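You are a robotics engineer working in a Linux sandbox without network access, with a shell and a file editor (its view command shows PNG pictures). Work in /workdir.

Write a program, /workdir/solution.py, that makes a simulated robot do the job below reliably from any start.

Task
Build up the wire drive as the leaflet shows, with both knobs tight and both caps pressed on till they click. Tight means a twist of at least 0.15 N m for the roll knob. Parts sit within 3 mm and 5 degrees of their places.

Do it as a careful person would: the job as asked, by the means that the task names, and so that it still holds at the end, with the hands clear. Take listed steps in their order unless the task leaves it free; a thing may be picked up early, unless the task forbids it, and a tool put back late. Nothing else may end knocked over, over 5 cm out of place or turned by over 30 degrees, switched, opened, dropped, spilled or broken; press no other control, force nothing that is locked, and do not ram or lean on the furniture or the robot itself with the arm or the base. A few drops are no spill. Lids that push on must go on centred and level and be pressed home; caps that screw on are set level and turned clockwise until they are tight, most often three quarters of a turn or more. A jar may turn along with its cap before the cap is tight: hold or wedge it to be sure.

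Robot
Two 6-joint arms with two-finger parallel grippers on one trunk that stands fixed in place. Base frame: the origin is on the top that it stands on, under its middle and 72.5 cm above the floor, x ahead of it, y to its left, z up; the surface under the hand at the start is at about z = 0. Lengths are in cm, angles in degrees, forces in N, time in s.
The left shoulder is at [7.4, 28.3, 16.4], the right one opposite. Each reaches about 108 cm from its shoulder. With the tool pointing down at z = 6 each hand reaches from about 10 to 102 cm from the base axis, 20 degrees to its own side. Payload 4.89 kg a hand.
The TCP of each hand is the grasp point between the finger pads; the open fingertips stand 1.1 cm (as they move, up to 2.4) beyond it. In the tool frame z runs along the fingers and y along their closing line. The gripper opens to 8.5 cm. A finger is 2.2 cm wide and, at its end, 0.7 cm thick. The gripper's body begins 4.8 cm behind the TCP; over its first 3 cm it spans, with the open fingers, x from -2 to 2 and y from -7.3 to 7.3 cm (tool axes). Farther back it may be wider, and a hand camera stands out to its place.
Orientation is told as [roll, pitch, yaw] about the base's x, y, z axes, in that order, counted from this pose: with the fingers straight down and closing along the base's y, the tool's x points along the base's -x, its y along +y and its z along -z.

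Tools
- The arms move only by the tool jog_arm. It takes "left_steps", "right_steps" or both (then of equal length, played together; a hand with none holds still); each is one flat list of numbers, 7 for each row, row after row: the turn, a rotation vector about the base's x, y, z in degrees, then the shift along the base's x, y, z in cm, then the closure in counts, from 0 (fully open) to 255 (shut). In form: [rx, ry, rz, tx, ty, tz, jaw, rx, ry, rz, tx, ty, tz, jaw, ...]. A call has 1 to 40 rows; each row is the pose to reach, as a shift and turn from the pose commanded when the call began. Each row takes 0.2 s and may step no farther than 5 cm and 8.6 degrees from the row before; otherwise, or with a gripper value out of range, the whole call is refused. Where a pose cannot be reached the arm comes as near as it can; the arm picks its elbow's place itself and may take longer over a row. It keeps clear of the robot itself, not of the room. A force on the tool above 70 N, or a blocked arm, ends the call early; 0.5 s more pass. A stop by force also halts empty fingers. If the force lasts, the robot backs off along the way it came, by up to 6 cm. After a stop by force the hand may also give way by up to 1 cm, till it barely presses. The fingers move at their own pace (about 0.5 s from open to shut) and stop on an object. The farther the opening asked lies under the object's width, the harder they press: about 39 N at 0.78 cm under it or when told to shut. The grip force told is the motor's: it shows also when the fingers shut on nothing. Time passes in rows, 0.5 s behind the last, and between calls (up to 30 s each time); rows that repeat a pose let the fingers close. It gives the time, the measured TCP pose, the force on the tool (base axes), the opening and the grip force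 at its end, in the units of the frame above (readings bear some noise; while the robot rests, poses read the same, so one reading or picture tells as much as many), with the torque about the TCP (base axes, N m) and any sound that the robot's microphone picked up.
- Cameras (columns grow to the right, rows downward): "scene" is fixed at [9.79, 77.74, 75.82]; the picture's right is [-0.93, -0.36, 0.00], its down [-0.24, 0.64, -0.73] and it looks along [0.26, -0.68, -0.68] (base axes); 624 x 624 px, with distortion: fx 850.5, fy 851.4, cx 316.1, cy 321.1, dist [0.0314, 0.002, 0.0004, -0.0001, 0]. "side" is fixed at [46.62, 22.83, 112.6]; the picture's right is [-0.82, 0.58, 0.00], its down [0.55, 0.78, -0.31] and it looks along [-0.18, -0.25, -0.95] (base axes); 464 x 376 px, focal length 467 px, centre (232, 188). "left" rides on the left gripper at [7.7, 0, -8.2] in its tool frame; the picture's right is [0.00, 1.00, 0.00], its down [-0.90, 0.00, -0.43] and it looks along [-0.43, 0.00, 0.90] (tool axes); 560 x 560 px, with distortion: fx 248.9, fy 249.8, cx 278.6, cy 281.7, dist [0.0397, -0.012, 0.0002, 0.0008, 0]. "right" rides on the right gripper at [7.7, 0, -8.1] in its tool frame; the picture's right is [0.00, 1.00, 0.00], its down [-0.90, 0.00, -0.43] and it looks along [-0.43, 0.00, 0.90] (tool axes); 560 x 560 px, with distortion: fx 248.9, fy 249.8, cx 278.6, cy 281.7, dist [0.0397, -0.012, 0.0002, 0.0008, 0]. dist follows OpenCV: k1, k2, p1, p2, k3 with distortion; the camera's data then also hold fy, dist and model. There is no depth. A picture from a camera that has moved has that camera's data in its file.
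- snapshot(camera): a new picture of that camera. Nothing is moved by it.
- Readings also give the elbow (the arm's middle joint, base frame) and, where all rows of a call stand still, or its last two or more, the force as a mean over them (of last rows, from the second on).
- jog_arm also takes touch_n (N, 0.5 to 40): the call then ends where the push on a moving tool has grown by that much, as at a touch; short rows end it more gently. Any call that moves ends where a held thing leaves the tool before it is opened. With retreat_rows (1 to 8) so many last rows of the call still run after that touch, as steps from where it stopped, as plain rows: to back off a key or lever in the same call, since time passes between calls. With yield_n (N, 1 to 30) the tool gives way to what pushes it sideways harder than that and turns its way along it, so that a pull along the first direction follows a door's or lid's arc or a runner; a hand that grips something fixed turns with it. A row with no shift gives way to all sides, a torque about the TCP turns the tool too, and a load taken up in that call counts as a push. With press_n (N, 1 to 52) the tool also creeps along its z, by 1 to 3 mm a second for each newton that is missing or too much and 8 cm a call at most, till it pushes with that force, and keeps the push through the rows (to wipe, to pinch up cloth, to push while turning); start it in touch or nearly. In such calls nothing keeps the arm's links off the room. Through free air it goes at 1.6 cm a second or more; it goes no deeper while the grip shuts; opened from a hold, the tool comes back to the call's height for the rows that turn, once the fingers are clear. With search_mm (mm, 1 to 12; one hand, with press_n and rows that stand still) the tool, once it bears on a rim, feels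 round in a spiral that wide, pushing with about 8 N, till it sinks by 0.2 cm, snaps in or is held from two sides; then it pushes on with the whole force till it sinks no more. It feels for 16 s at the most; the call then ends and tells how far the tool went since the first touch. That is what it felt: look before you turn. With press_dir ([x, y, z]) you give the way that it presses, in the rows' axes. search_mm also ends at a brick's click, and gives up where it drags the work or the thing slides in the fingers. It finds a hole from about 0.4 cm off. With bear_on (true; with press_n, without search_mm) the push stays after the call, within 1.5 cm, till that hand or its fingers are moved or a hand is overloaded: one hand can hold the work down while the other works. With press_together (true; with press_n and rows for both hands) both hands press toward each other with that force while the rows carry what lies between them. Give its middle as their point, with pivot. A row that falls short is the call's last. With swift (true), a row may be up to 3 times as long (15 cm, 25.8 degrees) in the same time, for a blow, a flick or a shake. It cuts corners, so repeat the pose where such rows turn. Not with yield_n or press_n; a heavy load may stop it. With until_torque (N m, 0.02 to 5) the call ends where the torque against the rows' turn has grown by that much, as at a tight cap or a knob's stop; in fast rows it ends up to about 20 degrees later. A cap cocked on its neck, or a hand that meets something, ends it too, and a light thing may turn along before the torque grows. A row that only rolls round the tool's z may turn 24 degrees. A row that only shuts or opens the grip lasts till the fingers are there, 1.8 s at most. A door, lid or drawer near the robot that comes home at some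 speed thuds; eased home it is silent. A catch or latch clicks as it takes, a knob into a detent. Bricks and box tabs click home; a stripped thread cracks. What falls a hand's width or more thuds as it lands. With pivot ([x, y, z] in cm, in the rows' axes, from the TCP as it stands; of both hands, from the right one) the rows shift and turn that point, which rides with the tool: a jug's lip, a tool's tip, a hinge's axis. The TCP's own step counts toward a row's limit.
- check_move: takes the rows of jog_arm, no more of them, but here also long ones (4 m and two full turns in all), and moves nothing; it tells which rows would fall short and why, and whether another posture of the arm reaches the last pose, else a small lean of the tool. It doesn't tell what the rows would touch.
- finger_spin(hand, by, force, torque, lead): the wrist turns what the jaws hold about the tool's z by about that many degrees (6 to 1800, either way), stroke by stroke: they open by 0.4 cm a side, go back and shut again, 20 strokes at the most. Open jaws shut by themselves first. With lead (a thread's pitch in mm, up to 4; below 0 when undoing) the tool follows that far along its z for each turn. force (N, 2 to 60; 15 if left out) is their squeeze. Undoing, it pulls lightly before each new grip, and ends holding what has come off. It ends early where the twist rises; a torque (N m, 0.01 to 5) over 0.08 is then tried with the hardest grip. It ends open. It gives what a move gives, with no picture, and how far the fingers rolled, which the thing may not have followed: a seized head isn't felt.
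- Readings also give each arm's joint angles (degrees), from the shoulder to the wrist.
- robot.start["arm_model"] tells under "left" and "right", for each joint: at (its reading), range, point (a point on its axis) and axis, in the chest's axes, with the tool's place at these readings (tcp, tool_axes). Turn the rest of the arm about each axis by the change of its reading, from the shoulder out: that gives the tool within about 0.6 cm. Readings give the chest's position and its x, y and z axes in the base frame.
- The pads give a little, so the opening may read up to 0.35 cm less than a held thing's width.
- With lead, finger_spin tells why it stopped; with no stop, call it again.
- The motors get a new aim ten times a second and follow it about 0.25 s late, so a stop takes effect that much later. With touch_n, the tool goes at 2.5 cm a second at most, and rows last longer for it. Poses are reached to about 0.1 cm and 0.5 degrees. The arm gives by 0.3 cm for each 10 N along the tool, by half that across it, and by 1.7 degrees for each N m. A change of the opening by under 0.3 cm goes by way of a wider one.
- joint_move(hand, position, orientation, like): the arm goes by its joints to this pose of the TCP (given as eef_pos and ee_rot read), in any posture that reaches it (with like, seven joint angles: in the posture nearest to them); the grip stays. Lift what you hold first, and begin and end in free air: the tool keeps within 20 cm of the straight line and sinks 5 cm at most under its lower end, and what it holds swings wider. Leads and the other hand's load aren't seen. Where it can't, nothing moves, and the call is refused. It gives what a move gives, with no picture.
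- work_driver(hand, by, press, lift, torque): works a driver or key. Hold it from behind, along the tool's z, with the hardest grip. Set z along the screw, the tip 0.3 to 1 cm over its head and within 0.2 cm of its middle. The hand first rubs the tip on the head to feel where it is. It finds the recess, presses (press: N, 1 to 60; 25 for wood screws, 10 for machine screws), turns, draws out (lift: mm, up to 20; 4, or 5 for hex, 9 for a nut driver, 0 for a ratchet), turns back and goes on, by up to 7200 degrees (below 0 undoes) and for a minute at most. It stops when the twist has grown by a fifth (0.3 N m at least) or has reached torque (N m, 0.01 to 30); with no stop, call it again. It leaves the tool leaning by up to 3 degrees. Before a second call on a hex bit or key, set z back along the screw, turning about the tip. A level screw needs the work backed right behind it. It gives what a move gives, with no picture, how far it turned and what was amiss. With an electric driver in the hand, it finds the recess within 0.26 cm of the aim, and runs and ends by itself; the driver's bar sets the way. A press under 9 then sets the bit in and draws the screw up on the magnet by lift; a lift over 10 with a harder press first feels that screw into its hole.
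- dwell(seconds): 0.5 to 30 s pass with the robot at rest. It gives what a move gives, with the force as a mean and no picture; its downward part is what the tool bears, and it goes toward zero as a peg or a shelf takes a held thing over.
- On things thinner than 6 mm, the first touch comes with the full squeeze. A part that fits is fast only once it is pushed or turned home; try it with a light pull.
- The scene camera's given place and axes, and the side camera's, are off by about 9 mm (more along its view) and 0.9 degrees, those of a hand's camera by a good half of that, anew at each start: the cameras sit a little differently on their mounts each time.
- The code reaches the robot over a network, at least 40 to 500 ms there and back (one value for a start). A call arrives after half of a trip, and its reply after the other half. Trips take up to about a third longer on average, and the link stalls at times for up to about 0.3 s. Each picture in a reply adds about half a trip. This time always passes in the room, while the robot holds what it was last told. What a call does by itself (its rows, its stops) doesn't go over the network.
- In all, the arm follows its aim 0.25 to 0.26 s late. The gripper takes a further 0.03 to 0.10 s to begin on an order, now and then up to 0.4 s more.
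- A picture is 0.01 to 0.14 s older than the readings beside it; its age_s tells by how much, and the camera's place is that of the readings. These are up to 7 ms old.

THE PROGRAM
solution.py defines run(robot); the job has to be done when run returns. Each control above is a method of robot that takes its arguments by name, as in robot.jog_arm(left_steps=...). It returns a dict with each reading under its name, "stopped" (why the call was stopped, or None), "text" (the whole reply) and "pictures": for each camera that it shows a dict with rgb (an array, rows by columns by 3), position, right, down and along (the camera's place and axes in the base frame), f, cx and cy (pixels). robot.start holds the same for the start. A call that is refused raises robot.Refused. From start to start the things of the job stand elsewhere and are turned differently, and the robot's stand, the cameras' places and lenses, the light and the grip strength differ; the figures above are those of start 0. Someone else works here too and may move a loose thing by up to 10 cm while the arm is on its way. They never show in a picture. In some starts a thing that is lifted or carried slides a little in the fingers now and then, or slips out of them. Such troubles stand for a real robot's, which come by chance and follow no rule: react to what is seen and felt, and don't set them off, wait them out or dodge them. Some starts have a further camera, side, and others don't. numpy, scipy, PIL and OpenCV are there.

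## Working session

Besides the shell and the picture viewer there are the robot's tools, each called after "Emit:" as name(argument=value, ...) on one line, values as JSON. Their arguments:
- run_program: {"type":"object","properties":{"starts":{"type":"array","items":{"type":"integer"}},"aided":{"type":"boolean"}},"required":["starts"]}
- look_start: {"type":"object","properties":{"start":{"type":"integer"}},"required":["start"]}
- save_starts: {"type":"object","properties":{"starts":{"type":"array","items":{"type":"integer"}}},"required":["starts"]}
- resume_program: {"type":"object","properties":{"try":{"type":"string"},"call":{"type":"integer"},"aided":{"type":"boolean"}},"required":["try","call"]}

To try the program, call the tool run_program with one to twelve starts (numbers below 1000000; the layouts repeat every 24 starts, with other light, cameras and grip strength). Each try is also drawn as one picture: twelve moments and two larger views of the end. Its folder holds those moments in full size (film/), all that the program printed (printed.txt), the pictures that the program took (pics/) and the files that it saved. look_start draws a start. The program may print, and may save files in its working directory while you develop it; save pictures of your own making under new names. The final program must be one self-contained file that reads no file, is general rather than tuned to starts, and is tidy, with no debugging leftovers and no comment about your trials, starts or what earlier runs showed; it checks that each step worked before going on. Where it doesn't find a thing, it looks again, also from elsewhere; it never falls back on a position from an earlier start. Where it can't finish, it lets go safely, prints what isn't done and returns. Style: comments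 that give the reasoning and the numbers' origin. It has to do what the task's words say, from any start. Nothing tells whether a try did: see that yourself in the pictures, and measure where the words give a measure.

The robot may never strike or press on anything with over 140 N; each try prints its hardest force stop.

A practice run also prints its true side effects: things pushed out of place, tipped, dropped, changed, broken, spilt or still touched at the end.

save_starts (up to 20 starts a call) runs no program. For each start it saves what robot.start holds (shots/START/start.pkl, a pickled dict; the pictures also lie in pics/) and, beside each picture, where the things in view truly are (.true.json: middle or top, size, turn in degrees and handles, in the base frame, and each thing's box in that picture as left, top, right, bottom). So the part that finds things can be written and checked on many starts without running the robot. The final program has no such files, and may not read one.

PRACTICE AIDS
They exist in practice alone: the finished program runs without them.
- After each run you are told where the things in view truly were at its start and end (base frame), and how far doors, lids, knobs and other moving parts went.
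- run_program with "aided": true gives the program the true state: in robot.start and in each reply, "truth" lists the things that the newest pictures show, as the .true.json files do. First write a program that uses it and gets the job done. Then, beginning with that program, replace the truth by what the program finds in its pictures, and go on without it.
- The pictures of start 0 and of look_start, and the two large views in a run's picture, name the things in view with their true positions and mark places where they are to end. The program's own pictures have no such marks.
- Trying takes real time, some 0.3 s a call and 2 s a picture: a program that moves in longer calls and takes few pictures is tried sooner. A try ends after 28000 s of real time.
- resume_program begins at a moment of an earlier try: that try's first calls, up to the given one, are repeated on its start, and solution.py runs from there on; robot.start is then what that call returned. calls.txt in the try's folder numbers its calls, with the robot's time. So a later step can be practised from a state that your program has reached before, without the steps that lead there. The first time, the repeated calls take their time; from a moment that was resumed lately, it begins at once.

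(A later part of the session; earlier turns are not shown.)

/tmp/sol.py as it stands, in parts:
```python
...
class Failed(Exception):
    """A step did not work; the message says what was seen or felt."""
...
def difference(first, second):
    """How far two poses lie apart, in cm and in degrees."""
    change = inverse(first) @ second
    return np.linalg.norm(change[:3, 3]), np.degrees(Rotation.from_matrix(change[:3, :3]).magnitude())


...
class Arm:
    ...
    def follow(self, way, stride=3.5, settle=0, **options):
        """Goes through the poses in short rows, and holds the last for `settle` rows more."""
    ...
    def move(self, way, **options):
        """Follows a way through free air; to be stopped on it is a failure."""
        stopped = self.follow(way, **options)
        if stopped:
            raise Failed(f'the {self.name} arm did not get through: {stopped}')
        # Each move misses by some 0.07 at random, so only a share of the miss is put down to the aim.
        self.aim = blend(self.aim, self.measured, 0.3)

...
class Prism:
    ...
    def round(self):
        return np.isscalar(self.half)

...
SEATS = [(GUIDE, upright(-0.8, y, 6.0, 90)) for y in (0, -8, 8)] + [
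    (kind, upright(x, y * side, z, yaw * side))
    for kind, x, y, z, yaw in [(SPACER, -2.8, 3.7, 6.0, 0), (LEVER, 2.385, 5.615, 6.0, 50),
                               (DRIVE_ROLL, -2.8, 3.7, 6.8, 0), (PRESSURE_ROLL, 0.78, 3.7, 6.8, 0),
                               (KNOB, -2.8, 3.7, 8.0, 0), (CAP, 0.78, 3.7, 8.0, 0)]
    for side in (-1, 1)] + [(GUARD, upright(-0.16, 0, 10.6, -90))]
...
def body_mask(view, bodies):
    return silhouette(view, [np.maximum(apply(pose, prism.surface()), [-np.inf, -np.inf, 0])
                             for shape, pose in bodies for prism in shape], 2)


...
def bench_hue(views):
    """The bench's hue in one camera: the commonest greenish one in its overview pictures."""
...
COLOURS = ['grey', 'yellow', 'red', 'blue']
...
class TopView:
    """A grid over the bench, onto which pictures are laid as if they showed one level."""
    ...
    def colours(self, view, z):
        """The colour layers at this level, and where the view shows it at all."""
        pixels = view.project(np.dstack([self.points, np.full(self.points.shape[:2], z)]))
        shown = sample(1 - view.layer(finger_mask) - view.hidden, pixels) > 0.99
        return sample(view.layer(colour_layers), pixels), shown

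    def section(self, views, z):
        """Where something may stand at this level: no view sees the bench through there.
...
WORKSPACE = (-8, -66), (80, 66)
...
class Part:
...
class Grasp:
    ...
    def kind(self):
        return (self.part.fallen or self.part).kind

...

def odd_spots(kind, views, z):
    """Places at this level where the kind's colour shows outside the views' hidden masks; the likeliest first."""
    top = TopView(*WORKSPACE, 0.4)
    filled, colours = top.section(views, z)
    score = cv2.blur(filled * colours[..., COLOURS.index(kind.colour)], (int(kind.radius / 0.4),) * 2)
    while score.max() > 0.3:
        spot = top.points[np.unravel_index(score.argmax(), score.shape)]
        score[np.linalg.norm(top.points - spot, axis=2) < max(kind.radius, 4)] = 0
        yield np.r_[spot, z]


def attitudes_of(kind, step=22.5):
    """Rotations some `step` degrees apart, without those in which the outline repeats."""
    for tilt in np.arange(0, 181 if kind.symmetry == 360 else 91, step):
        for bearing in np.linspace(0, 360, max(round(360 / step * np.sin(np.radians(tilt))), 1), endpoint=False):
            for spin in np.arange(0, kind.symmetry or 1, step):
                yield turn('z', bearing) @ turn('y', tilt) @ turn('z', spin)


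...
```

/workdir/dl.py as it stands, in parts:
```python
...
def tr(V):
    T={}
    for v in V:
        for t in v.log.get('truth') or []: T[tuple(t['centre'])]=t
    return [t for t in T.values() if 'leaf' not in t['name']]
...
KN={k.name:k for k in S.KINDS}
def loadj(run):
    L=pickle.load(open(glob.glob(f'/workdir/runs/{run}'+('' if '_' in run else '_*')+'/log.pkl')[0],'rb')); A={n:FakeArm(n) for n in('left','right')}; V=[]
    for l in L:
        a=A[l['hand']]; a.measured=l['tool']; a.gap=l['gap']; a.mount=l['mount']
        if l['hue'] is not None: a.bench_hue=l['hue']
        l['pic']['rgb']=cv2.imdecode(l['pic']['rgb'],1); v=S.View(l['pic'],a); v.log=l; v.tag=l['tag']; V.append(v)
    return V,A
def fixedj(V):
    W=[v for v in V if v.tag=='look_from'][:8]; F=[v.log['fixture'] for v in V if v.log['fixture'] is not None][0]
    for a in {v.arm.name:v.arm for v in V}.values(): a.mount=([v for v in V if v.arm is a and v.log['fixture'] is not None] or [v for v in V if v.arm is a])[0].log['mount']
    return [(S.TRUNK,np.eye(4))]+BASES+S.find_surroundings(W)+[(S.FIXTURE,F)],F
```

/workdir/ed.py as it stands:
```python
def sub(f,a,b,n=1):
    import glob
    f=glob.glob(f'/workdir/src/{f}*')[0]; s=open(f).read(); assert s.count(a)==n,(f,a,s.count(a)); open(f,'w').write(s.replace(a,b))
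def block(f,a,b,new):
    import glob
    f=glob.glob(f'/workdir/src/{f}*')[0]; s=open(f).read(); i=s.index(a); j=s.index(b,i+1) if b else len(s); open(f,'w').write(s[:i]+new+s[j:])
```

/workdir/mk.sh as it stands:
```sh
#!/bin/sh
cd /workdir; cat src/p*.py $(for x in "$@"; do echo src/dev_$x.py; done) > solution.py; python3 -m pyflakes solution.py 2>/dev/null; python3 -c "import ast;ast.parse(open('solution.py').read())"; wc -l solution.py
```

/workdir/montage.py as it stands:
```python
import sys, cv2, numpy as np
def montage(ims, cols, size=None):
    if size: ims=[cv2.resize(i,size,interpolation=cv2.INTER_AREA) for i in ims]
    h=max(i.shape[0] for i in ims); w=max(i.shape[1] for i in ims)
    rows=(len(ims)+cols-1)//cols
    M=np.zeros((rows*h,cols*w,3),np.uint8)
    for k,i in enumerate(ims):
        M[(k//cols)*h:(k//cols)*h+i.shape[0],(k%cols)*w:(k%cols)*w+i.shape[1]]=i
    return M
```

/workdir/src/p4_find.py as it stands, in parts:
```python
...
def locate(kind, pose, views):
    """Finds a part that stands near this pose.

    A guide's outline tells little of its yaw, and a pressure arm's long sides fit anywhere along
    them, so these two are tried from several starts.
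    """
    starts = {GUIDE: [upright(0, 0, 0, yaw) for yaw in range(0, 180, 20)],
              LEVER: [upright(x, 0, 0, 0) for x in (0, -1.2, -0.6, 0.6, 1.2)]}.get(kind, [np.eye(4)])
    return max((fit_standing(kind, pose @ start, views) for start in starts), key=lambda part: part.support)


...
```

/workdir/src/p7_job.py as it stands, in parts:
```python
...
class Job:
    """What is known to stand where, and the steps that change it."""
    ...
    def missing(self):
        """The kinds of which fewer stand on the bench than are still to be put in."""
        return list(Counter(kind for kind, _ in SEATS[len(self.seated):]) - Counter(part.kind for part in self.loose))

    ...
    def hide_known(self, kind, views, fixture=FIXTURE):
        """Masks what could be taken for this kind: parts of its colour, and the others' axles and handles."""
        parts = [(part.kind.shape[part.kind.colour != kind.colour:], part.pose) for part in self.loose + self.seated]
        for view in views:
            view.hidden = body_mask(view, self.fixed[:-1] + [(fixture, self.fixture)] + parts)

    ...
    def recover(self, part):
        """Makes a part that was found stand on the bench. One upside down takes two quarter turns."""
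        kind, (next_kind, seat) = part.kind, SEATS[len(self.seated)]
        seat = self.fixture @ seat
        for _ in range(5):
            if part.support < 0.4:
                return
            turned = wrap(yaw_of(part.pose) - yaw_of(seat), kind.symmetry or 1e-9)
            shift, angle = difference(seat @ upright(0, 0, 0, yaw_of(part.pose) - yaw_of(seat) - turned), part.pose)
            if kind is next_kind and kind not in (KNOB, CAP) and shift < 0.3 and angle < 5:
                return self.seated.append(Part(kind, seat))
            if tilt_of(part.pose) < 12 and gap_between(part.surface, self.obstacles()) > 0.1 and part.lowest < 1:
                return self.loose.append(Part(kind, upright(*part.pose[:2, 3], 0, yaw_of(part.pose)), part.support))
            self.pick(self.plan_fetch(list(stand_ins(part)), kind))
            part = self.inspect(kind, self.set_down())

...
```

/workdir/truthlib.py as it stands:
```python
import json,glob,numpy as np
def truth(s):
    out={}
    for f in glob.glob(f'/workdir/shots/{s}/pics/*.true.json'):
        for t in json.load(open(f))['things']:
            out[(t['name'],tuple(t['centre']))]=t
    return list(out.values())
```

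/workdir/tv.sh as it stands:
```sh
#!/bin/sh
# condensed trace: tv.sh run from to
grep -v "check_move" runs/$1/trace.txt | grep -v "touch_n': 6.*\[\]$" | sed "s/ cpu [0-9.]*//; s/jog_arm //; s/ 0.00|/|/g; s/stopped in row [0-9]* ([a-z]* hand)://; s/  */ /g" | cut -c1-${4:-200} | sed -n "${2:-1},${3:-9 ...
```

```bash
cd /workdir; for r in 61 62 63; do echo == $r; ./tv.sh 019_start$r 1 999 220 | grep -v "look [0-9]* held\|check_hold sup\|touch_n': 20\|touch_n': 10" | grep "DROP\|inspect\|hunt\|FAILED\|plan_fetch\|set_down\|reach\|Error" | grep -v "inspect \[[-0-9. ]* -\?6[0-9]\.[0-9]* 0.6" | sed 's/array//; s/wire //; s/pressure /p/' | cut -c1-150 | head -42; done
```

```text
== 61
[67 106] === DROP 0 guide way (31.82 -4.67 16.37|-85.2 0.1)
[186 345] hunt guide mid[-7.8 66. 1.8] tilt 85 sup 0.26 | true (([ 27.6, -69.9, -0.6]), 0)
[220 416] === DROP 1 guide plate (31.29 0.95 16.48|47.9 0.0)
[339 657] hunt guide mid[31.1 1.1 7.2] tilt 2 sup 0.78 | true (([ 0.1, -0. , -0. ]), 0)
[340 657] plan_fetch left guide (31.15 1.10|138.3 0.0) w1.2 tool(31.15 1.10 9.11|-41.7 0.0) room 0.58
[353 696] set_down [28.1 18. 1. ]
[368 724] inspect [28.1 18. 1. ] guide mid[28. 18. 1.2] tilt 1 sup 0.87 | true (([-0., 0., -0.]), 0)
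[384 754] plan_fetch FAILED no guide is to be seen within reach
[500 988] hunt guide mid[-7.8 66. 1.7] tilt 85 sup 0.24 | true (([ 34.2, -69.9, -1.1]), 90)
[500 988] plan_fetch FAILED no guide is to be seen within reach
[613 1225] hunt guide mid[ 8.4 68.7 1.9] tilt 7 sup 0.23 | true (([ 18. , -72.6, -1.3]), 90)
[613 1225] plan_fetch FAILED no guide is to be seen within reach
[749 1478] hunt guide mid[-5.9 66.1 1. ] tilt 95 sup 0.20 | true (([ 32.3, -70. , -0.4]), 90)
[749 1478] plan_fetch FAILED no guide is to be seen within reach
[865 1725] hunt guide mid[18.3 66. 1.1] tilt 81 sup 0.29 | true (([ 8.1, -69.9, -0.5]), 90)
[865 1725] plan_fetch FAILED no guide is to be seen within reach
[981 1969] hunt guide mid[-5.9 66.1 1.3] tilt 85 sup 0.28 | true (([ 32.3, -70. , -0.7]), 90)
[981 1969] plan_fetch FAILED no guide is to be seen within reach
[1096 2211] hunt guide mid[30.9 67.6 1.5] tilt 61 sup 0.21 | true (([ -4.5, -71.5, -0.9]), 90)
[1096 2211] plan_fetch FAILED no guide is to be seen within reach
[1212 2455] hunt guide mid[-5.6 65.9 1.2] tilt 103 sup 0.25 | true (([ 32. , -69.8, -0.6]), 90)
[1212 2455] plan_fetch FAILED no guide is to be seen within reach
== 62
[93 150] plan_fetch right guide (8.64 -27.09|148.2 0.0) w2.0 tool(9.01 -26.50 3.50|58.2 35.0) room 2.70
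[106 175] set_down [ 36. -53.9 1. ]
[154 256] === DROP 4 roll spacer plate (36.31 0.32 16.52|0.7 0.0)
[243 374] inspect [ -8. -48. 0.6] roll spacer mid[ -4.8 -45.5 2.7] tilt 24 sup 0.05 | true (([32.8, 36.8, 3.7]), 0)
[276 402] inspect [ -8. -44. 0.6] roll spacer mid[-11.4 -43.2 1.7] tilt 18 sup 0.13 | true (([39.4, 34.5, 4.7]), 0)
[293 428] inspect [ -8. -40. 0.6] roll spacer mid[-11.5 -36.9 1.2] tilt 84 sup 0.12 | true (([39.5, 28.2, 5.2]), 0)
[314 452] inspect [ -8. -36. 0.6] roll spacer mid[-11.2 -39.2 2.5] tilt 13 sup 0.11 | true (([39.2, 30.5, 3.9]), 0)
[314 452] hunt roll spacer mid[36.2 0.2 6.4] tilt 1 sup 0.85 | true (([-0. , 0.1, 0. ]), 0)
[315 452] plan_fetch left roll spacer (36.21 0.25|-42.3 0.0) w2.6 tool(36.21 0.25 8.67|-42.3 0.0) room 0.34
[327 505] set_down [38. 22. 1.]
[342 531] inspect [38. 22. 1.] roll spacer mid[38. 22. 0.4] tilt 0 sup 0.83 | true (([0., 0., 0.]), 0)
[359 561] plan_fetch left parm (38.17 9.14|129.1 0.0) w1.8 tool(37.04 10.53 2.83|-50.9 -25.0) room 1.90
[374 584] set_down [46. 44.1 1. ]
[393 625] plan_fetch right parm (21.78 -41.27|157.2 0.0) w1.8 tool(21.14 -41.00 2.79|-22.8 35.0) room 4.61
[406 646] set_down [ 36. -53.9 1. ]
[438 711] === DROP 7 drive roll way (28.15 -8.79 11.93|-0.3 0.5)
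[538 822] inspect [ -8. -46.8 0.6] drive roll mid[ -4.4 -43.8 3. ] tilt 60 sup 0.27 | true (([32.4, 35.1, 4.4]), 0)
[571 850] inspect [ -8. -42.8 0.6] drive roll mid[-10.9 -45.4 2.5] tilt 5 sup 0.13 | true (([38.9, 36.7, 4.9]), 0)
[586 876] inspect [ -8. -38.8 0.6] drive roll mid[-11.1 -36.2 0.6] tilt 6 sup 0.10 | true (([39.1, 27.5, 6.8]), 0)
[596 900] inspect [ -8. -34.8 0.6] drive roll mid[-11.6 -35.9 2.6] tilt 75 sup 0.44 | true (([39.6, 27.2, 4.8]), 0)
[596 900] hunt drive roll mid[28. -8.7 7.3] tilt 1 sup 0.73 | true (([0. , 0. , 0.1]), 0)
[626 977] === DROP 9 proll tumble (41.38 -37.51 8.79|-11.7 52.6)
[717 1097] inspect [ -8. -48. 0.6] proll mid[ -4.4 -44.8 2.9] tilt 56 sup 0.18 | true (([34.5, 60. , -2.3]), 0)
[750 1126] inspect [ -8. -44. 0.6] proll mid[-11.5 -41.7 0.6] tilt 3 sup 0.12 | true (([41.6, 56.9, 0. ]), 0)
[767 1152] inspect [ -8. -40. 0.6] proll mid[-11.5 -41.9 1. ] tilt 20 sup 0.09 | true (([41.6, 57.1, -0.4]), 0)
[789 1176] inspect [ -8. -36. 0.6] proll mid[-11.5 -39.2 2.7] tilt 74 sup 0.35 | true (([41.6, 54.4, -2.1]), 0)
[789 1176] hunt proll mid[34.2 1.6 7.5] tilt 76 sup 0.45 | true (([-4.1, 13.6, -6.9]), 0)
[790 1176] plan_fetch right proll (34.21 1.61|-40.6 0.0) w3.0 tool(34.49 1.38 10.00|139.4 -25.0) room 0.49
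[797 1219] pick FAILED the fingers did not get hold of the proll: they shut to 0.02 cm
[797 1219] recover FAILED the fingers did not get hold of the proll: they shut to 0.02 cm
[797 1219] survey FAILED the fingers did not get hold of the proll: they shut to 0.02 cm
[896 1330] inspect [ -8. -46.8 0.6] proll mid[ -4.5 -43.8 2.8] tilt 58 sup 0.18 | true (([34.6, 59. , -2.2]), 0)
[929 1358] inspect [ -8. -42.8 0.6] proll mid[-11.4 -42.1 0.6] tilt 4 sup 0.16 | true (([41.5, 57.3, 0. ]), 0)
[942 1380] inspect [-8. 35.6 0.6] proll mid[-11.7 32.4 1.9] tilt 79 sup 0.39 | true (([ 41.8, -17.2, -1.3]), 0)
[953 1404] inspect [-8. 39.6 0.6] proll mid[-11.4 40.7 0.7] tilt 3 sup 0.12 | true (([ 41.5, -25.5, -0.1]), 0)
[953 1404] hunt proll mid[ 34.1 -12.2 7.4] tilt 82 sup 0.42 | true (([-4. , 27.4, -6.8]), 0)
[961 1443] plan_fetch right proll (34.14 -12.21|-140.3 0.0) w3.0 tool(33.92 -12.39 9.89|-140.3 20.0) room 0.36
[968 1457] pick FAILED the fingers did not get hold of the proll: they shut to 0.0 cm
[968 1457] recover FAILED the fingers did not get hold of the proll: they shut to 0.0 cm
[968 1457] survey FAILED the fingers did not get hold of the proll: they shut to 0.0 cm
[1057 1568] inspect [ -8. -44.8 0.6] proll mid[-11.6 -42.9 1.3] tilt 20 sup 0.10 | true (([41.7, 58.1, -0.7]), 0)
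[1084 1595] inspect [ -8. -40.8 0.6] proll mid[-11.3 -40.7 1.4] tilt 84 sup 0.14 | true (([41.4, 55.9, -0.8]), 0)
== 63
[68 101] === DROP 0 guide tumble (39.48 42.75 11.51|0.2 45.3)
[138 202] inspect [39.6 43.2 0.6] guide mid[39.1 42.8 1. ] tilt 90 sup 0.75 | true (([ 0., -0., -0.]), 90)
[138 202] hunt guide mid[39.1 42.8 1. ] tilt 90 sup 0.75 | true (([ 0., -0., -0.]), 90)
[139 202] plan_fetch left guide (39.06 42.81|178.3 0.0) w1.2 tool(39.45 42.80 2.87|178.3 -25.0) room 5.12
[161 228] set_down [48.1 50. 1. ]
[177 258] inspect [48.1 50. 1. ] guide mid[48. 50. 1.2] tilt 1 sup 0.82 | true (([ 0., -0., -0.]), 0)
[212 328] plan_fetch right guide (14.62 -19.40|-110.3 0.0) w1.2 tool(14.73 -19.12 3.54|69.7 20.0) room 6.03
[225 350] set_down [ 30. -20. 1.]
[267 423] plan_fetch right roll spacer (40.74 -5.38|90.0 0.0) w2.6 tool(40.96 -5.65 2.95|-15.0 20.6) room 0.29
[280 447] set_down [ 30. -20. 1.]
[315 506] plan_fetch left parm (26.04 31.58|-120.7 0.0) w0.8 tool(27.62 33.81 3.84|14.3 20.0) room 5.14
[328 528] set_down [38. 48.1 1. ]
[358 579] === DROP 7 drive roll tumble (39.14 38.36 8.70|-55.0 47.5)
[443 699] === DROP 8 drive roll tumble (39.24 40.22 10.81|42.4 59.4)
[543 805] inspect [ -8. -47.2 0.6] drive roll mid[-10.9 -44.3 2. ] tilt 41 sup 0.12 | true (([38.9, 40.6, 5.4]), 0)
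[576 833] inspect [ -8. -43.2 0.6] drive roll mid[-10.9 -40.3 2.7] tilt 59 sup 0.11 | true (([38.9, 36.6, 4.7]), 0)
[591 860] inspect [ -8. -39.2 0.6] drive roll mid[-11.1 -36.8 0.8] tilt 13 sup 0.07 | true (([39.1, 33.1, 6.6]), 0)
[601 884] inspect [ -8. -35.2 0.6] drive roll mid[-11.6 -34.7 2.7] tilt 74 sup 0.46 | true (([39.6, 31. , 4.7]), 0)
[601 884] hunt drive roll mid[-11.6 -34.7 2.7] tilt 74 sup 0.46 | true (([39.6, 31. , 4.7]), 0)
[604 884] plan_fetch right drive roll (-11.56 -34.72|-0.2 0.0) w3.9 tool(-11.81 -34.72 4.30|179.8 20.0) room 5.80
[612 931] pick FAILED the fingers did not get hold of the drive roll: they shut to 0.0 cm
[612 931] recover FAILED the fingers did not get hold of the drive roll: they shut to 0.0 cm
[612 931] survey FAILED the fingers did not get hold of the drive roll: they shut to 0.0 cm
[712 1042] inspect [ -8. -46.4 0.6] drive roll mid[ -4.6 -43.4 2.8] tilt 74 sup 0.15 | true (([32.6, 39.7, 4.6]), 0)
[745 1070] inspect [ -8. -42.4 0.6] drive roll mid[-10.8 -43.9 2.3] tilt 4 sup 0.13 | true (([38.8, 40.2, 5.1]), 0)
[758 1094] inspect [-8. 36.4 0.6] drive roll mid[-11.7 35.5 2.4] tilt 74 sup 0.46 | true (([47.4, 1.9, -1.1]), 159)
[769 1119] inspect [-8. 40.4 0.6] drive roll mid[-11.2 36.9 2.5] tilt 62 sup 0.06 | true (([46.9, 0.5, -1.2]), 159)
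[769 1119] hunt drive roll mid[-11.7 35.5 2.4] tilt 74 sup 0.46 | true (([47.4, 1.9, -1.1]), 159)
[770 1119] plan_fetch left drive roll (-11.68 35.51|-178.9 0.0) w3.9 tool(-12.87 35.48 3.74|-178.9 50.0) room 9.34
[777 1162] pick FAILED the fingers did not get hold of the drive roll: they shut to 0.0 cm
[777 1162] recover FAILED the fingers did not get hold of the drive roll: they shut to 0.0 cm
[777 1162] survey FAILED the fingers did not get hold of the drive roll: they shut to 0.0 cm
[869 1274] inspect [ -8. -42.8 0.6] drive roll mid[-10.9 -44.7 1.2] tilt 5 sup 0.12 | true (([38.9, 41. , 6.2]), 0)
[884 1299] inspect [ -8. -38.8 0.6] drive roll mid[-11.1 -37.5 0.8] tilt 8 sup 0.08 | true (([39.1, 33.8, 6.6]), 0)
[897 1331] inspect [-8. 40.4 0.6] drive roll mid[-11.1 38.5 1.5] tilt 2 sup 0.07 | true (([46.8, -1.1, -0.2]), 159)
[933 1363] inspect [-8. 44.4 0.6] drive roll mid[-11.9 41.2 2.6] tilt 80 sup 0.30 | true (([47.6, -3.8, -1.3]), 159)
[933 1363] hunt drive roll mid[28.7 9.2 7.8] tilt 72 sup 0.34 | true (([ -0.7, -12.9, -0.4]), 0)
[966 1420] inspect [ -8. -43.2 0.6] proll mid[-11.3 -46.1 1.8] tilt 18 sup 0.14 | true (([59.1, 34.5, -1.2]), 0)
[981 1445] inspect [ -8. -39.2 0.6] proll mid[-11.3 -36.6 1. ] tilt 18 sup 0.11 | true (([59.1, 25. , -0.4]), 0)
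[999 1477] inspect [-8. 38. 0.6] proll mid[-11.2 40.8 1.4] tilt 18 sup 0.12 | true (([45.9, -6.2, -0.8]), 0)
[1033 1505] inspect [-8. 42. 0.6] proll mid[-11.2 43.1 2.9] tilt 66 sup 0.15 | true (([45.9, -8.5, -2.3]), 0)
[1033 1505] hunt proll mid[31.5 3.7 7.6] tilt 79 sup 0.37 | true (([ 16.3, -15.3, -7. ]), 0)
```

```bash
cd /workdir; cat > t28.py <<'E'
from dl import *
ims=[]
for run in ['019_start60','019_start63']:
    V,A=loadj(run); fixed,F=fixedj(V)
    # surveys = consecutive look_from groups
    groups=[];cur=[]
    for v in V:
        if v.tag=='look_from': cur.append(v)
        elif cur: groups.append(cur);cur=[]
    print(run,[(len(g),g[0].log['call']) for g in groups])
    g=groups[1 if '60' in run else 3]
    for v in g: v.hidden=S.body_mask(v,fixed)
    top=S.TopView(*S.WORKSPACE,.4); filled,col=top.section(g,.6)
    cnt=sum(top.colours(v,.6)[1] for v in g)
    im=(col@np.array([[200,200,200],[0,220,255],[0,0,255],[255,120,0]],np.float32))*filled[...,None]+(1-filled[...,None])*np.array([40,90,40])
    im[cnt==0]=0
    ims.append(cv2.resize(im[::-1,::-1].astype(np.uint8),None,fx=2.2,fy=2.2))
cv2.imwrite('v/a.png',np.hstack(ims))
E
python3 t28.py
```

```text
019_start60 [(16, 5), (16, 77), (16, 248), (16, 373), (16, 536), (16, 634), (16, 754), (16, 874), (16, 991)]
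019_start63 [(16, 5), (16, 74), (16, 364), (16, 449), (16, 618), (16, 785), (16, 1036), (16, 1203), (32, 1370)]
```

View /workdir/v/a.png

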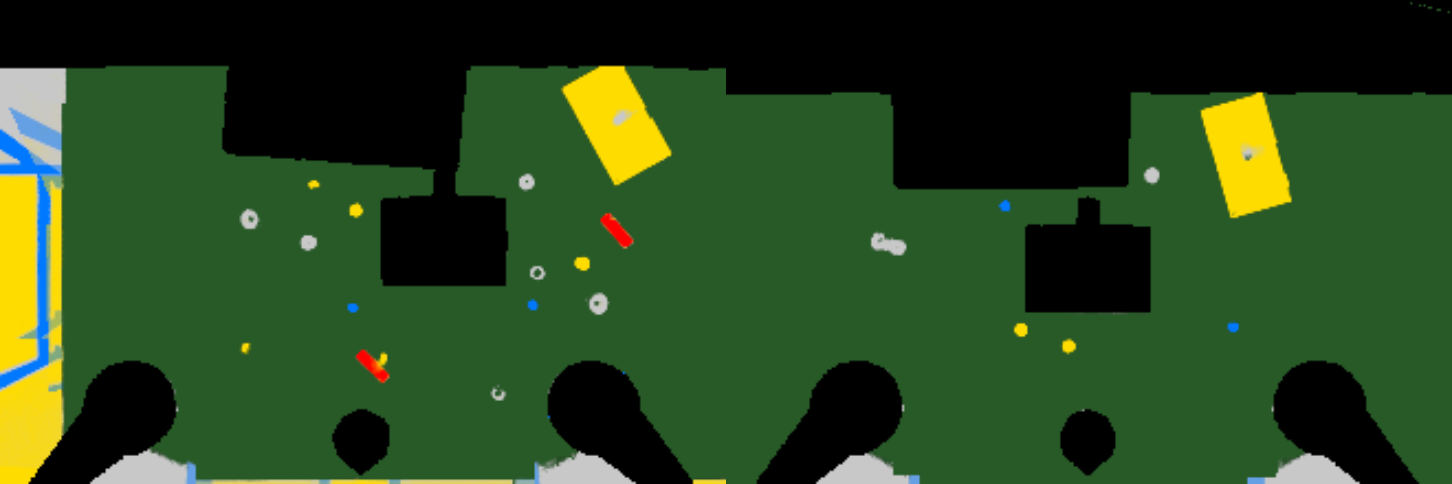

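```bash
cd /workdir; ./tv.sh 019_start62 1 999 260 | tail -32 | cut -c1-260 | grep -v "inspect\|^ *File\|\^^"; echo; ./tv.sh 019_start63 1 999 260 | grep -B3 -A3 "reach" | tail -30 | cut -c1-240
```

```text
[961 1443] plan_fetch right pressure roll (34.14 -12.21|-140.3 0.0) w3.0 tool(33.92 -12.39 9.89|-140.3 20.0) room 0.36
[968 1457] pick FAILED the fingers did not get hold of the pressure roll: they shut to 0.0 cm
[968 1457] recover FAILED the fingers did not get hold of the pressure roll: they shut to 0.0 cm
[968 1457] survey FAILED the fingers did not get hold of the pressure roll: they shut to 0.0 cm
[1104 1626] {} [-9.31, 21.78, 15.51] [-0.4, -0.4, 1.1] 8.51 ["left hand out of reach, approached as far as the arm can: row 13 (row 13: the arm would meet the robot's body; short by 1.4 cm and 1.0 degrees)"]
[1104 1626] hunt FAILED the left arm did not get through: out of reach
[1104 1626] survey FAILED the left arm did not get through: out of reach
[1144 1626] Traceback (most recent call last):
 try: _run(Spy(robot))
 job.build()
 self.survey()
 try: r=f(s,*a,**k)
 arm.bench_hue = bench_hue(own)
 greenness, warmth = np.concatenate([np.array(hues(view.rgb[:view.size * 3 // 5])).reshape(2, -1) for view in views], 1)
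ValueError: need at least one array to concatenate


[1033 1505] recover ok
[1033 1505] survey F(30.76 -0.00|-0.2 0.0) 6 loose [('cap', 20, -26, 0.58)]
[1033 1505] plan_direct none
[1033 1505] plan_fetch FAILED no drive roll is to be seen within reach
[1035 1538] {} [41.88, 35.99, 32.1] [-0.2, 0.3, 0.0] 8.47 ['head pan, tilt: [-1.9, 60.2]']
[1038 1540] {} [27.98, 35.91, 30.02] [0.1, 0.5, -0.1] 8.47 ['head pan, tilt: [-1.9, 60.2]']
[1041 1543] {} [23.95, 13.06, 29.96] [0.0, 0.1, -0.2] 8.47 ['head pan, tilt: [-1.9, 60.2]']
--
[1415 2099] {} [30.77, -0.0, 17.02] [-0.1, -0.2, -0.3] 8.47 ['head pan, tilt: [-1.9, 60.2]']
[1418 2103] {} [31.81, 0.05, 22.05] [-0.2, -0.5, 0.2] 8.47 ['head pan, tilt: [-1.9, 60.2]']
[1421 2111] {} [41.93, 58.97, 36.09] [0.6, -0.2, 0.0] 8.47 ['head pan, tilt: [-1.9, 60.2]']
[1425 2118] {} [-3.68, -14.51, 22.18] [0.0, 0.1, -0.2] 8.5 ["right hand out of reach, approached as far as the arm can: row 28 (row 28: the arm would meet the robot's body; short by 1.1 cm and 2.0 degrees)", 'head pan, tilt: [-2.0, 60.2]']
[1425 2118] inspect FAILED the right arm did not get through: out of reach
[1425 2118] hunt FAILED the right arm did not get through: out of reach
[1425 2118] survey FAILED the right arm did not get through: out of reach
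[1427 2125] {} [42.03, -59.05, 35.94] [0.9, -0.1, 0.1] 8.5 ['head pan, tilt: [-1.9, 60.2]']
[1429 2128] {} [41.92, 35.97, 32.01] [0.4, -0.5, -0.2] 8.47 ['head pan, tilt: [-1.9, 60.2]']
[1432 2130] {} [28.03, 36.02, 30.04] [-0.6, 0.6, -0.3] 8.47 ['head pan, tilt: [-1.9, 60.2]']
```

```bash
cd /workdir; rm -rf src_bak3; cp -r src src_bak3; cat > /tmp/e.py <<'E'
from ed import *
block('p6','def odd_spots','def attitudes_of','''def odd_spots(kind, views, z):
    """Places over the bench where the kind's colour shows at this level, hidden masks apart; the likeliest first."""
    top = TopView(*WORKSPACE, 0.4)
    filled, colours = top.section(views, z)
    # The floor beside the bench and the arms' base plates behind x = 0 have such colours too.
    bare = cv2.erode((top.section(views, 0.2)[0] < 0.3).astype(np.uint8), np.ones((5, 5))) * (top.points[..., 0] > 0)
    bench = cv2.fillConvexPoly(np.zeros_like(bare), cv2.convexHull(np.argwhere(bare)[:, ::-1]), 1)
    score = cv2.blur(bench * filled * colours[..., COLOURS.index(kind.colour)], (int(kind.radius / 0.4),) * 2)
    while score.max() > 0.25:
        spot = top.points[np.unravel_index(score.argmax(), score.shape)]
        score[np.linalg.norm(top.points - spot, axis=2) < max(kind.radius, 4)] = 0
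        yield np.r_[spot, z]


''')
sub('p1','''        stopped = self.follow(way, **options)
        if stopped:
            raise Failed(f'the {self.name} arm did not get through: {stopped}')
''','''        start, stopped = self.aim, self.follow(way, **options)
        if stopped == 'out of reach':       # the way back is the one sure way on from there
            passed = np.argmin([difference(pose, self.measured)[0] for pose in way])
            self.follow(way[:passed][::-1] + [start])
        if stopped:
            raise Failed(f'the {self.name} arm did not get through: {stopped}')
''')
sub('p7','''            arm.bench_hue = bench_hue(own)
''','''            if not own:
                raise Failed(f'the {arm.name} arm has no clear way to look over the bench')
            arm.bench_hue = bench_hue(own)
''')
sub('p7','''            if part.support < 0.4:
                return
''','''            if part.support < 0.5:      # chance matches on the fixture's edges come to 0.45
                return
''')
E
python3 /tmp/e.py; cat > t29.py <<'E'
from dl import *
for run in sys.argv[1:]:
    V,A=loadj(run); fixed,F=fixedj(V)
    groups=[];cur=[]
    for v in V+[None]:
        if v is not None and v.tag=='look_from': cur.append(v)
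        elif cur: groups.append(cur);cur=[]; groups[-1][0].nxt=v
    for g in groups[1:5]:
        nx=g[0].nxt
        if nx is None: continue
        J=S.Job.__new__(S.Job); J.fixed=fixed; J.fixture=F; J.loose=[S.Part(KN[n],p) for n,p in nx.log['loose']]
        J.seated=[S.Part(k,F@p) for k,p in S.SEATS[:nx.log['step']]]
        for k in J.missing():
            J.hide_known(k,g[:16]); T=[(t['centre'].round(0).tolist(),t['tilt']) for t in tr(g[:16]) if t['name']==k.name]
            print(run,g[0].log['call'],k.name,[s[:2].round(0).tolist() for s in S.odd_spots(k,g[:16],.6)][:6],'TRUE',T[:4])
E
python3 t29.py 019_start60 019_start61 019_start62 019_start63 2>&1 | cut -c1-260
```

```text
Traceback (most recent call last):
  File "/workdir/t29.py", line 14, in <module>
    J.hide_known(k,g[:16]); T=[(t['centre'].round(0).tolist(),t['tilt']) for t in tr(g[:16]) if t['name']==k.name]
                                ^^^^^^^^^^^^^^^^^
AttributeError: 'list' object has no attribute 'round'. Did you mean: 'count'?
```

```bash
cd /workdir; sed -i "s/t\['centre'\].round(0).tolist()/np.round(t['centre']).tolist()/" t29.py; python3 t29.py 019_start60 019_start61 019_start62 019_start63 2>&1 | sed 's/\.0//g' | cut -c1-220
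```

```text
019_start60 77 wire guide [[15, -4]] TRUE [([46, 9, 1], 0), ([16, 21, 1], 0), ([15, -4, 1], 180)]
019_start60 248 wire guide [[15, -4]] TRUE [([35, -15, 7], 0), ([35, -23, 7], 0), ([15, -4, 1], 180)]
019_start60 373 wire guide [[15, -4]] TRUE [([35, -15, 7], 0), ([35, -23, 7], 0), ([15, -4, 1], 180)]
019_start60 373 axle cap [[24, -31]] TRUE [([24, 2, 1], 0), ([24, -31, 1], 0)]
019_start60 536 wire guide [[15, -4]] TRUE [([35, -15, 7], 0), ([35, -23, 7], 0), ([15, -4, 1], 180)]
019_start61 73 wire guide [[26, -4]] TRUE [([5, -12, 1], 0), ([26, -4, 1], 90), ([20, -4, 1], 0)]
019_start61 226 wire guide [[26, -4]] TRUE [([35, -5, 7], 0), ([26, -4, 1], 90), ([31, 1, 7], 0)]
019_start61 387 wire guide [[26, -4]] TRUE [([35, -5, 7], 0), ([26, -4, 1], 90), ([35, -13, 7], 0)]
019_start61 503 wire guide [[26, -4]] TRUE [([35, -5, 7], 0), ([26, -4, 1], 90), ([35, -13, 7], 0)]
019_start62 160 roll spacer [[4, -22], [8, 34], [33, -37]] TRUE [([28, -9, 6], 0), ([36, 0, 6], 0)]
019_start62 444 drive roll [] TRUE [([28, -9, 7], 0), ([52, -19, 1], 0)]
019_start62 634 pressure roll [[4, -22], [33, -37], [33, -42], [9, 34]] TRUE [([30, 15, 1], 0), ([-66, -28, -71], 90)]
019_start62 802 pressure roll [[5, 33], [4, -22]] TRUE [([30, 15, 1], 0), ([-66, -28, -71], 90)]
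019_start63 74 wire guide [[40, 43]] TRUE [([32, 19, 1], 0), ([15, -19, 1], 0), ([39, 43, 1], 90)]
019_start63 449 drive roll [[36, 38]] TRUE [([36, 37, 1], 159), ([28, -4, 7], 0)]
019_start63 449 axle cap [[20, -26]] TRUE [([42, 15, 1], 0), ([20, -26, 1], 0)]
019_start63 618 drive roll [[35, 34], [36, 38]] TRUE [([36, 37, 1], 159), ([28, -4, 7], 0)]
019_start63 618 pressure roll [[35, 36], [36, 40], [5, 33]] TRUE [([35, 35, 1], 0), ([48, -12, 1], 0)]
019_start63 618 axle cap [[20, -27]] TRUE [([42, 15, 1], 0), ([20, -26, 1], 0)]
```

```bash
cd /workdir; sed -i 's/^DROP_P=.*/DROP_P=lambda n:.45 if n in (0,7,8) or n>10 else .2/; s/^DROP_MODES=.*/DROP_MODES=[.35,.35,.3]/' src/dev_drop.py; ./mk.sh log drop; cat > dv.sh <<'E'
#!/bin/sh
# drop/recovery digest
for r in "$@"; do echo "== $r"; ./tv.sh $r 1 9999 230 | grep "DROP\|inspect\|hunt \|FAILED\|out of reach\|Error\|force on the tool rose\|blocked" | grep -v "\] recover FAILED\|\] survey FAILED\|\] hunt FAILED" | sed 's/array//; s/wire //; s/pressure /p/; s/the fingers did not get hold of/nohold/; s/ | true / T/' | cut -c1-150 | head -${N:-40}; tail -n 3 runs/$r/printed.txt | grep -v Trouble | cut -c1-200; done
E
chmod +x dv.sh
```

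```text
1791 solution.py
```

Emit:
run_program(starts=[60,61,63,64,65,66], aided=true)

```text
start 60: the program ran to its end; ended at 1104 s after 676 calls; force stops 0; side effects: none; picture: runs/020_start60/film.png
truly, at the start (base frame, cm): wire guide middle [46.1, 8.7, 1.2], turned 97.0 degrees; wire guide middle [16.5, 21.1, 1.2], turned 152.0 degrees; wire guide middle [19.3, -9.8, 1.2], turned -99.0 degrees; roll spacer middle [30.1, -31.9, 0.4], turned 54.0 degrees; drive roll middle [39.9, 20.1, 0.6], turned 56.0 degrees; pressure arm middle [13.9, -2.3, 1.5], turned 65.0 degrees; pressure roll middle [35.7, 9.7, 0.6], turned -54.0 degrees; roll spacer middle [8.3, -24.8, 0.4], turned -82.0 degrees; drive roll middle [24.7, -42.7, 0.6], turned 36.0 degrees; pressure arm middle [37.9, -46.4, 1.5], turned -139.0 degrees; pressure roll middle [46.6, -30.0, 0.6], turned 88.0 degrees; drive guard middle [57.8, -46.7, 1.4], turned -151.0 degrees; roll knob middle [41.5, 1.1, 0.8], turned 19.0 degrees; axle cap middle [23.8, 1.7, 0.7], turned -12.0 degrees; roll knob middle [31.9, -40.0, 0.8], turned 26.0 degrees; axle cap middle [24.3, -31.1, 0.7], turned 67.0 degrees
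truly, at the end (base frame, cm): wire guide middle [35.0, -15.0, 7.2], turned 91.0 degrees; wire guide middle [35.0, -23.0, 7.2], turned 90.0 degrees; wire guide middle [23.0, -4.2, 1.0], turned -72.0 degrees; roll spacer middle [30.1, -31.9, 0.4], turned 54.0 degrees; drive roll middle [39.9, 20.1, 0.6], turned 56.0 degrees; pressure arm middle [13.9, -2.3, 1.5], turned 65.0 degrees; pressure roll middle [35.7, 9.7, 0.6], turned -54.0 degrees; roll spacer middle [8.3, -24.8, 0.4], turned -82.0 degrees; drive roll middle [24.7, -42.7, 0.6], turned 36.0 degrees; pressure arm middle [37.9, -46.4, 1.5], turned -139.0 degrees; pressure roll middle [46.6, -30.0, 0.6], turned 88.0 degrees; drive guard middle [57.8, -46.7, 1.4], turned -151.0 degrees; roll knob middle [41.5, 1.1, 0.8], turned 19.0 degrees; axle cap middle [23.8, 1.7, 0.7], turned -12.0 degrees; roll knob middle [31.9, -40.0, 0.8], turned 26.0 degrees; axle cap middle [24.3, -31.1, 0.7], turned 67.0 degrees
Trouble: test drop.
Trouble: no wire guide is to be seen within reach.
Trouble: no wire guide is to be seen within reach.
Trouble: no wire guide is to be seen within reach.
Trouble: the right arm did not get through: stopped in row 7 (right hand): the held thing left the tool; the commanded pose is now the measured one.
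Trouble: no wire guide is to be seen within reach.
Trouble: no wire guide is to be seen within reach.
Trouble: the right arm did not get through: stopped in row 7 (right hand): the held thing left the tool; the commanded pose is now the measured one.
Trouble: no wire guide is to be seen within reach.
Not done, still to be put in: wire guide, roll spacer, roll spacer, pressure arm, pressure arm, drive roll, drive roll, pressure roll, pressure roll, roll knob, roll knob, axle cap, axle cap, drive guard
seated 2 t 1103.8 calls 676

start 61: the program ran to its end; ended at 2456 s after 1329 calls; force stops 0; side effects: none; picture: runs/020_start61/film.png
truly, at the start (base frame, cm): wire guide middle [4.6, -12.4, 1.2], turned -82.0 degrees; wire guide middle [3.9, 11.2, 1.2], turned -27.0 degrees; wire guide middle [19.8, -3.9, 1.2], turned -108.0 degrees; roll spacer middle [21.3, 10.2, 0.4], turned 107.0 degrees; drive roll middle [47.0, 2.0, 0.6], turned 6.0 degrees; pressure arm middle [40.5, 26.3, 1.5], turned 35.0 degrees; pressure roll middle [36.7, 12.7, 0.6], turned -18.0 degrees; roll spacer middle [45.3, -18.9, 0.4], turned 28.0 degrees; drive roll middle [25.6, -42.0, 0.6], turned 18.0 degrees; pressure arm middle [22.7, -10.7, 1.5], turned 109.0 degrees; pressure roll middle [38.7, -27.4, 0.6], turned -55.0 degrees; drive guard middle [55.1, -34.2, 1.4], turned 60.0 degrees; roll knob middle [39.3, 20.2, 0.8], turned -50.0 degrees; axle cap middle [28.6, 7.4, 0.7], turned 132.0 degrees; roll knob middle [36.0, -21.5, 0.8], turned -33.0 degrees; axle cap middle [32.8, -27.7, 0.7], turned 19.0 degrees
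truly, at the end (base frame, cm): wire guide middle [35.0, 3.0, 7.2], turned -90.0 degrees; wire guide middle [35.0, -5.0, 7.2], turned -90.0 degrees; wire guide middle [35.0, -13.0, 7.2], turned -90.0 degrees; roll spacer middle [33.0, -1.3, 6.4], turned 93.0 degrees; drive roll middle [33.0, -1.3, 7.4], turned 89.0 degrees; pressure arm middle [38.2, 0.6, 7.5], turned 52.0 degrees; pressure roll middle [36.7, -1.4, 7.4], turned -19.0 degrees; roll spacer middle [33.0, -8.8, 6.4], turned -79.0 degrees; drive roll middle [33.0, -8.7, 7.4], turned -90.0 degrees; pressure arm middle [38.1, -10.6, 7.5], turned -50.0 degrees; pressure roll middle [36.5, -8.6, 7.4], turned -60.0 degrees; drive guard middle [55.1, -34.2, 1.4], turned 60.0 degrees; roll knob middle [33.0, -8.7, 8.8], turned -109.0 degrees; axle cap middle [28.6, 7.4, 0.7], turned 132.0 degrees; roll knob middle [26.7, -10.4, 1.2], turned 159.0 degrees; axle cap middle [32.7, -27.7, 0.7], turned 18.0 degrees
Trouble: the right arm did not get through: stopped in row 4 (right hand): the held thing left the tool; the commanded pose is now the measured one.
Trouble: test drop.
Trouble: test drop.
Trouble: test drop.
Trouble: test drop.
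Trouble: test drop.
Trouble: no roll knob is to be seen within reach.
Trouble: no roll knob is to be seen within reach.
Trouble: no roll knob is to be seen within reach.
Trouble: no roll knob is to be seen within reach.
Trouble: no roll knob is to be seen within reach.
Trouble: no roll knob is to be seen within reach.
Trouble: no roll knob is to be seen within reach.
Not done, still to be put in: roll knob, axle cap, axle cap, drive guard
seated 12 t 2455.7 calls 1329

start 63: the program ran to its end; ended at 2022 s after 1093 calls; force stops 0; side effects: none; picture: runs/020_start63/film.png
truly, at the start (base frame, cm): wire guide middle [32.3, 18.6, 1.2], turned 151.0 degrees; wire guide middle [14.6, -19.4, 1.2], turned -110.0 degrees; wire guide middle [8.9, 5.3, 1.2], turned 45.0 degrees; roll spacer middle [36.5, 15.6, 0.4], turned -178.0 degrees; drive roll middle [13.5, 15.8, 0.6], turned -1.0 degrees; pressure arm middle [26.0, 31.6, 1.5], turned -120.0 degrees; pressure roll middle [34.8, 34.7, 0.6], turned 152.0 degrees; roll spacer middle [40.7, -5.4, 0.4], turned 71.0 degrees; drive roll middle [22.6, 18.8, 0.6], turned -176.0 degrees; pressure arm middle [32.6, -31.0, 1.5], turned -81.0 degrees; pressure roll middle [47.8, -11.6, 0.6], turned 41.0 degrees; drive guard middle [51.6, -28.9, 1.4], turned -164.0 degrees; roll knob middle [19.8, 12.1, 0.8], turned 173.0 degrees; axle cap middle [42.3, 15.1, 0.7], turned -36.0 degrees; roll knob middle [16.8, 3.5, 0.8], turned -127.0 degrees; axle cap middle [20.4, -26.5, 0.7], turned -147.0 degrees
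truly, at the end (base frame, cm): wire guide middle [30.0, 0.0, 7.2], turned 90.0 degrees; wire guide middle [30.0, 8.0, 7.2], turned -90.0 degrees; wire guide middle [30.0, -8.0, 7.2], turned 90.0 degrees; roll spacer middle [28.0, -3.7, 6.4], turned 151.0 degrees; drive roll middle [28.0, -3.7, 7.4], turned 91.0 degrees; pressure arm middle [33.2, 5.6, 7.5], turned 51.0 degrees; pressure roll middle [31.6, -3.7, 7.4], turned 119.0 degrees; roll spacer middle [28.0, 3.7, 6.4], turned 141.0 degrees; drive roll middle [28.0, 3.7, 7.4], turned -180.0 degrees; pressure arm middle [33.2, -5.6, 7.5], turned -50.0 degrees; pressure roll middle [31.6, 3.7, 7.4], turned 24.0 degrees; drive guard middle [30.6, 0.0, 12.0], turned -90.0 degrees; roll knob middle [28.0, -3.7, 8.8], turned 165.0 degrees; axle cap middle [31.6, -3.7, 8.7], turned 91.0 degrees; roll knob middle [28.0, 3.7, 8.8], turned -136.0 degrees; axle cap middle [31.6, 3.7, 8.7], turned -48.0 degrees
Trouble: test drop.
Trouble: a roll spacer is not where it was.
Trouble: test drop.
Trouble: test drop.
Trouble: test drop.
Trouble: test drop.
Trouble: test drop.
The wire drive is built up.
seated 16 t 2022.1 calls 1093

start 64: the program ran to its end; ended at 2323 s after 1154 calls; force stops 0; side effects: none; picture: runs/020_start64/film.png
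truly, at the start (base frame, cm): wire guide middle [42.5, -3.9, 1.2], turned 101.0 degrees; wire guide middle [47.0, -24.5, 1.2], turned -109.0 degrees; wire guide middle [18.0, -44.8, 1.2], turned 135.0 degrees; roll spacer middle [17.3, -23.0, 0.4], turned 45.0 degrees; drive roll middle [37.9, 0.1, 0.6], turned 10.0 degrees; pressure arm middle [11.0, -3.0, 1.5], turned -13.0 degrees; pressure roll middle [30.0, 12.6, 0.6], turned 88.0 degrees; roll spacer middle [53.7, -33.0, 0.4], turned 158.0 degrees; drive roll middle [28.0, -52.5, 0.6], turned 60.0 degrees; pressure arm middle [25.3, -32.5, 1.5], turned -17.0 degrees; pressure roll middle [24.3, -39.6, 0.6], turned 124.0 degrees; drive guard middle [51.4, -54.0, 1.4], turned -26.0 degrees; roll knob middle [15.0, -15.2, 0.8], turned 134.0 degrees; axle cap middle [12.2, -9.7, 0.7], turned -35.0 degrees; roll knob middle [53.1, -26.7, 0.8], turned -77.0 degrees; axle cap middle [22.3, -19.9, 0.7], turned 104.0 degrees
truly, at the end (base frame, cm): wire guide middle [35.0, -28.0, 7.2], turned 90.0 degrees; wire guide middle [35.0, -12.0, 7.2], turned -90.0 degrees; wire guide middle [35.0, -20.0, 7.2], turned -90.0 degrees; roll spacer middle [32.9, -16.3, 6.4], turned 21.0 degrees; drive roll middle [33.0, -23.7, 7.4], turned 180.0 degrees; pressure arm middle [38.2, -25.6, 7.5], turned -50.0 degrees; pressure roll middle [36.6, -23.7, 7.4], turned -40.0 degrees; roll spacer middle [33.0, -23.7, 6.4], turned 177.0 degrees; drive roll middle [33.0, -16.3, 7.4], turned -177.0 degrees; pressure arm middle [38.1, -14.4, 7.5], turned 51.0 degrees; pressure roll middle [36.6, -16.3, 7.4], turned 156.0 degrees; drive guard middle [35.6, -20.0, 12.0], turned -90.0 degrees; roll knob middle [33.0, -16.3, 8.8], turned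 79.0 degrees; axle cap middle [36.6, -16.4, 8.7], turned -69.0 degrees; roll knob middle [33.0, -23.7, 8.8], turned -91.0 degrees; axle cap middle [36.6, -23.7, 8.7], turned 83.0 degrees
Trouble: test drop.
Trouble: the fingers did not get hold of the roll spacer: they shut to 0.0 cm.
Trouble: test drop.
Trouble: the right arm did not get through: out of reach.
Trouble: test drop.
Trouble: test drop.
Trouble: test drop.
Trouble: the fingers did not get hold of the roll knob: they touched something on the way down.
Trouble: the fingers did not get hold of the roll knob: they touched something on the way down.
The wire drive is built up.
seated 16 t 2322.6 calls 1154

start 65: the program ran to its end; ended at 1984 s after 1119 calls; force stops 0; side effects: none; picture: runs/020_start65/film.png
truly, at the start (base frame, cm): wire guide middle [23.7, 8.0, 1.2], turned 162.0 degrees; wire guide middle [10.6, 24.2, 1.2], turned 31.0 degrees; wire guide middle [39.3, -9.6, 1.2], turned -167.0 degrees; roll spacer middle [46.2, 23.4, 0.4], turned 171.0 degrees; drive roll middle [26.2, 37.5, 0.6], turned 178.0 degrees; pressure arm middle [42.9, 36.7, 1.5], turned -8.0 degrees; pressure roll middle [32.2, 22.3, 0.6], turned -173.0 degrees; roll spacer middle [37.3, -20.5, 0.4], turned 18.0 degrees; drive roll middle [8.0, -9.6, 0.6], turned 69.0 degrees; pressure arm middle [16.2, -12.6, 1.5], turned 70.0 degrees; pressure roll middle [50.3, -25.9, 0.6], turned -13.0 degrees; drive guard middle [54.7, -9.1, 1.4], turned 59.0 degrees; roll knob middle [14.7, 15.8, 0.8], turned 20.0 degrees; axle cap middle [19.2, 18.8, 0.7], turned -59.0 degrees; roll knob middle [22.5, -5.7, 0.8], turned -37.0 degrees; axle cap middle [19.9, -31.8, 0.7], turned 118.0 degrees
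truly, at the end (base frame, cm): wire guide middle [35.0, 5.0, 7.2], turned 90.0 degrees; wire guide middle [35.0, 13.0, 7.2], turned 90.0 degrees; wire guide middle [35.0, -3.0, 7.2], turned -90.0 degrees; roll spacer middle [33.0, 1.3, 6.4], turned 127.0 degrees; drive roll middle [33.0, 8.7, 7.4], turned 91.0 degrees; pressure arm middle [38.2, 10.6, 7.5], turned 51.0 degrees; pressure roll middle [36.6, 1.3, 7.4], turned -76.0 degrees; roll spacer middle [33.0, 8.7, 6.4], turned 165.0 degrees; drive roll middle [33.0, 1.3, 7.4], turned -180.0 degrees; pressure arm middle [38.2, -0.6, 7.5], turned -50.0 degrees; pressure roll middle [36.6, 8.6, 7.4], turned 101.0 degrees; drive guard middle [35.6, 5.0, 12.0], turned -90.0 degrees; roll knob middle [33.0, 1.3, 8.8], turned -3.0 degrees; axle cap middle [36.5, 1.3, 8.7], turned -31.0 degrees; roll knob middle [33.0, 8.7, 8.8], turned -62.0 degrees; axle cap middle [36.6, 8.7, 8.7], turned 154.0 degrees
Trouble: test drop.
Trouble: test drop.
Trouble: test drop.
Trouble: test drop.
Trouble: test drop.
Trouble: test drop.
Trouble: test drop.
Trouble: test drop.
Trouble: test drop.
The wire drive is built up.
seated 16 t 1983.7 calls 1119

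start 66: the program ran to its end; ended at 2443 s after 1482 calls; force stops 0; side effects: none; picture: runs/020_start66/film.png
truly, at the start (base frame, cm): wire guide middle [29.5, 25.9, 1.2], turned -13.0 degrees; wire guide middle [10.1, -9.3, 1.2], turned -29.0 degrees; wire guide middle [32.5, 14.1, 1.2], turned 3.0 degrees; roll spacer middle [23.6, 15.8, 0.4], turned -46.0 degrees; drive roll middle [21.8, -16.3, 0.6], turned -33.0 degrees; pressure arm middle [17.7, 13.3, 1.5], turned -64.0 degrees; pressure roll middle [37.2, 22.8, 0.6], turned -137.0 degrees; roll spacer middle [28.3, -34.6, 0.4], turned -142.0 degrees; drive roll middle [31.7, -20.5, 0.6], turned 161.0 degrees; pressure arm middle [19.9, -26.2, 1.5], turned -147.0 degrees; pressure roll middle [44.4, -4.1, 0.6], turned -122.0 degrees; drive guard middle [48.0, -21.9, 1.4], turned -159.0 degrees; roll knob middle [22.2, 27.8, 0.8], turned 9.0 degrees; axle cap middle [30.3, 29.2, 0.7], turned 90.0 degrees; roll knob middle [18.2, -0.1, 0.8], turned -43.0 degrees; axle cap middle [9.9, -13.9, 0.7], turned 145.0 degrees
truly, at the end (base frame, cm): 
Trouble: test drop.
Trouble: the wire guide is not seen on its seat.
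Trouble: test drop.
Trouble: test drop.
Trouble: test drop.
Trouble: test drop.
Trouble: test drop.
Trouble: no roll knob is to be seen within reach.
Trouble: no roll knob is to be seen within reach.
Trouble: no roll knob is to be seen within reach.
Trouble: no roll knob is to be seen within reach.
Trouble: no roll knob is to be seen within reach.
Trouble: no roll knob is to be seen within reach.
Trouble: test drop.
Trouble: no roll knob is to be seen within reach.
Not done, still to be put in: roll knob, axle cap, axle cap, drive guard
seated 12 t 2443.4 calls 1482
```

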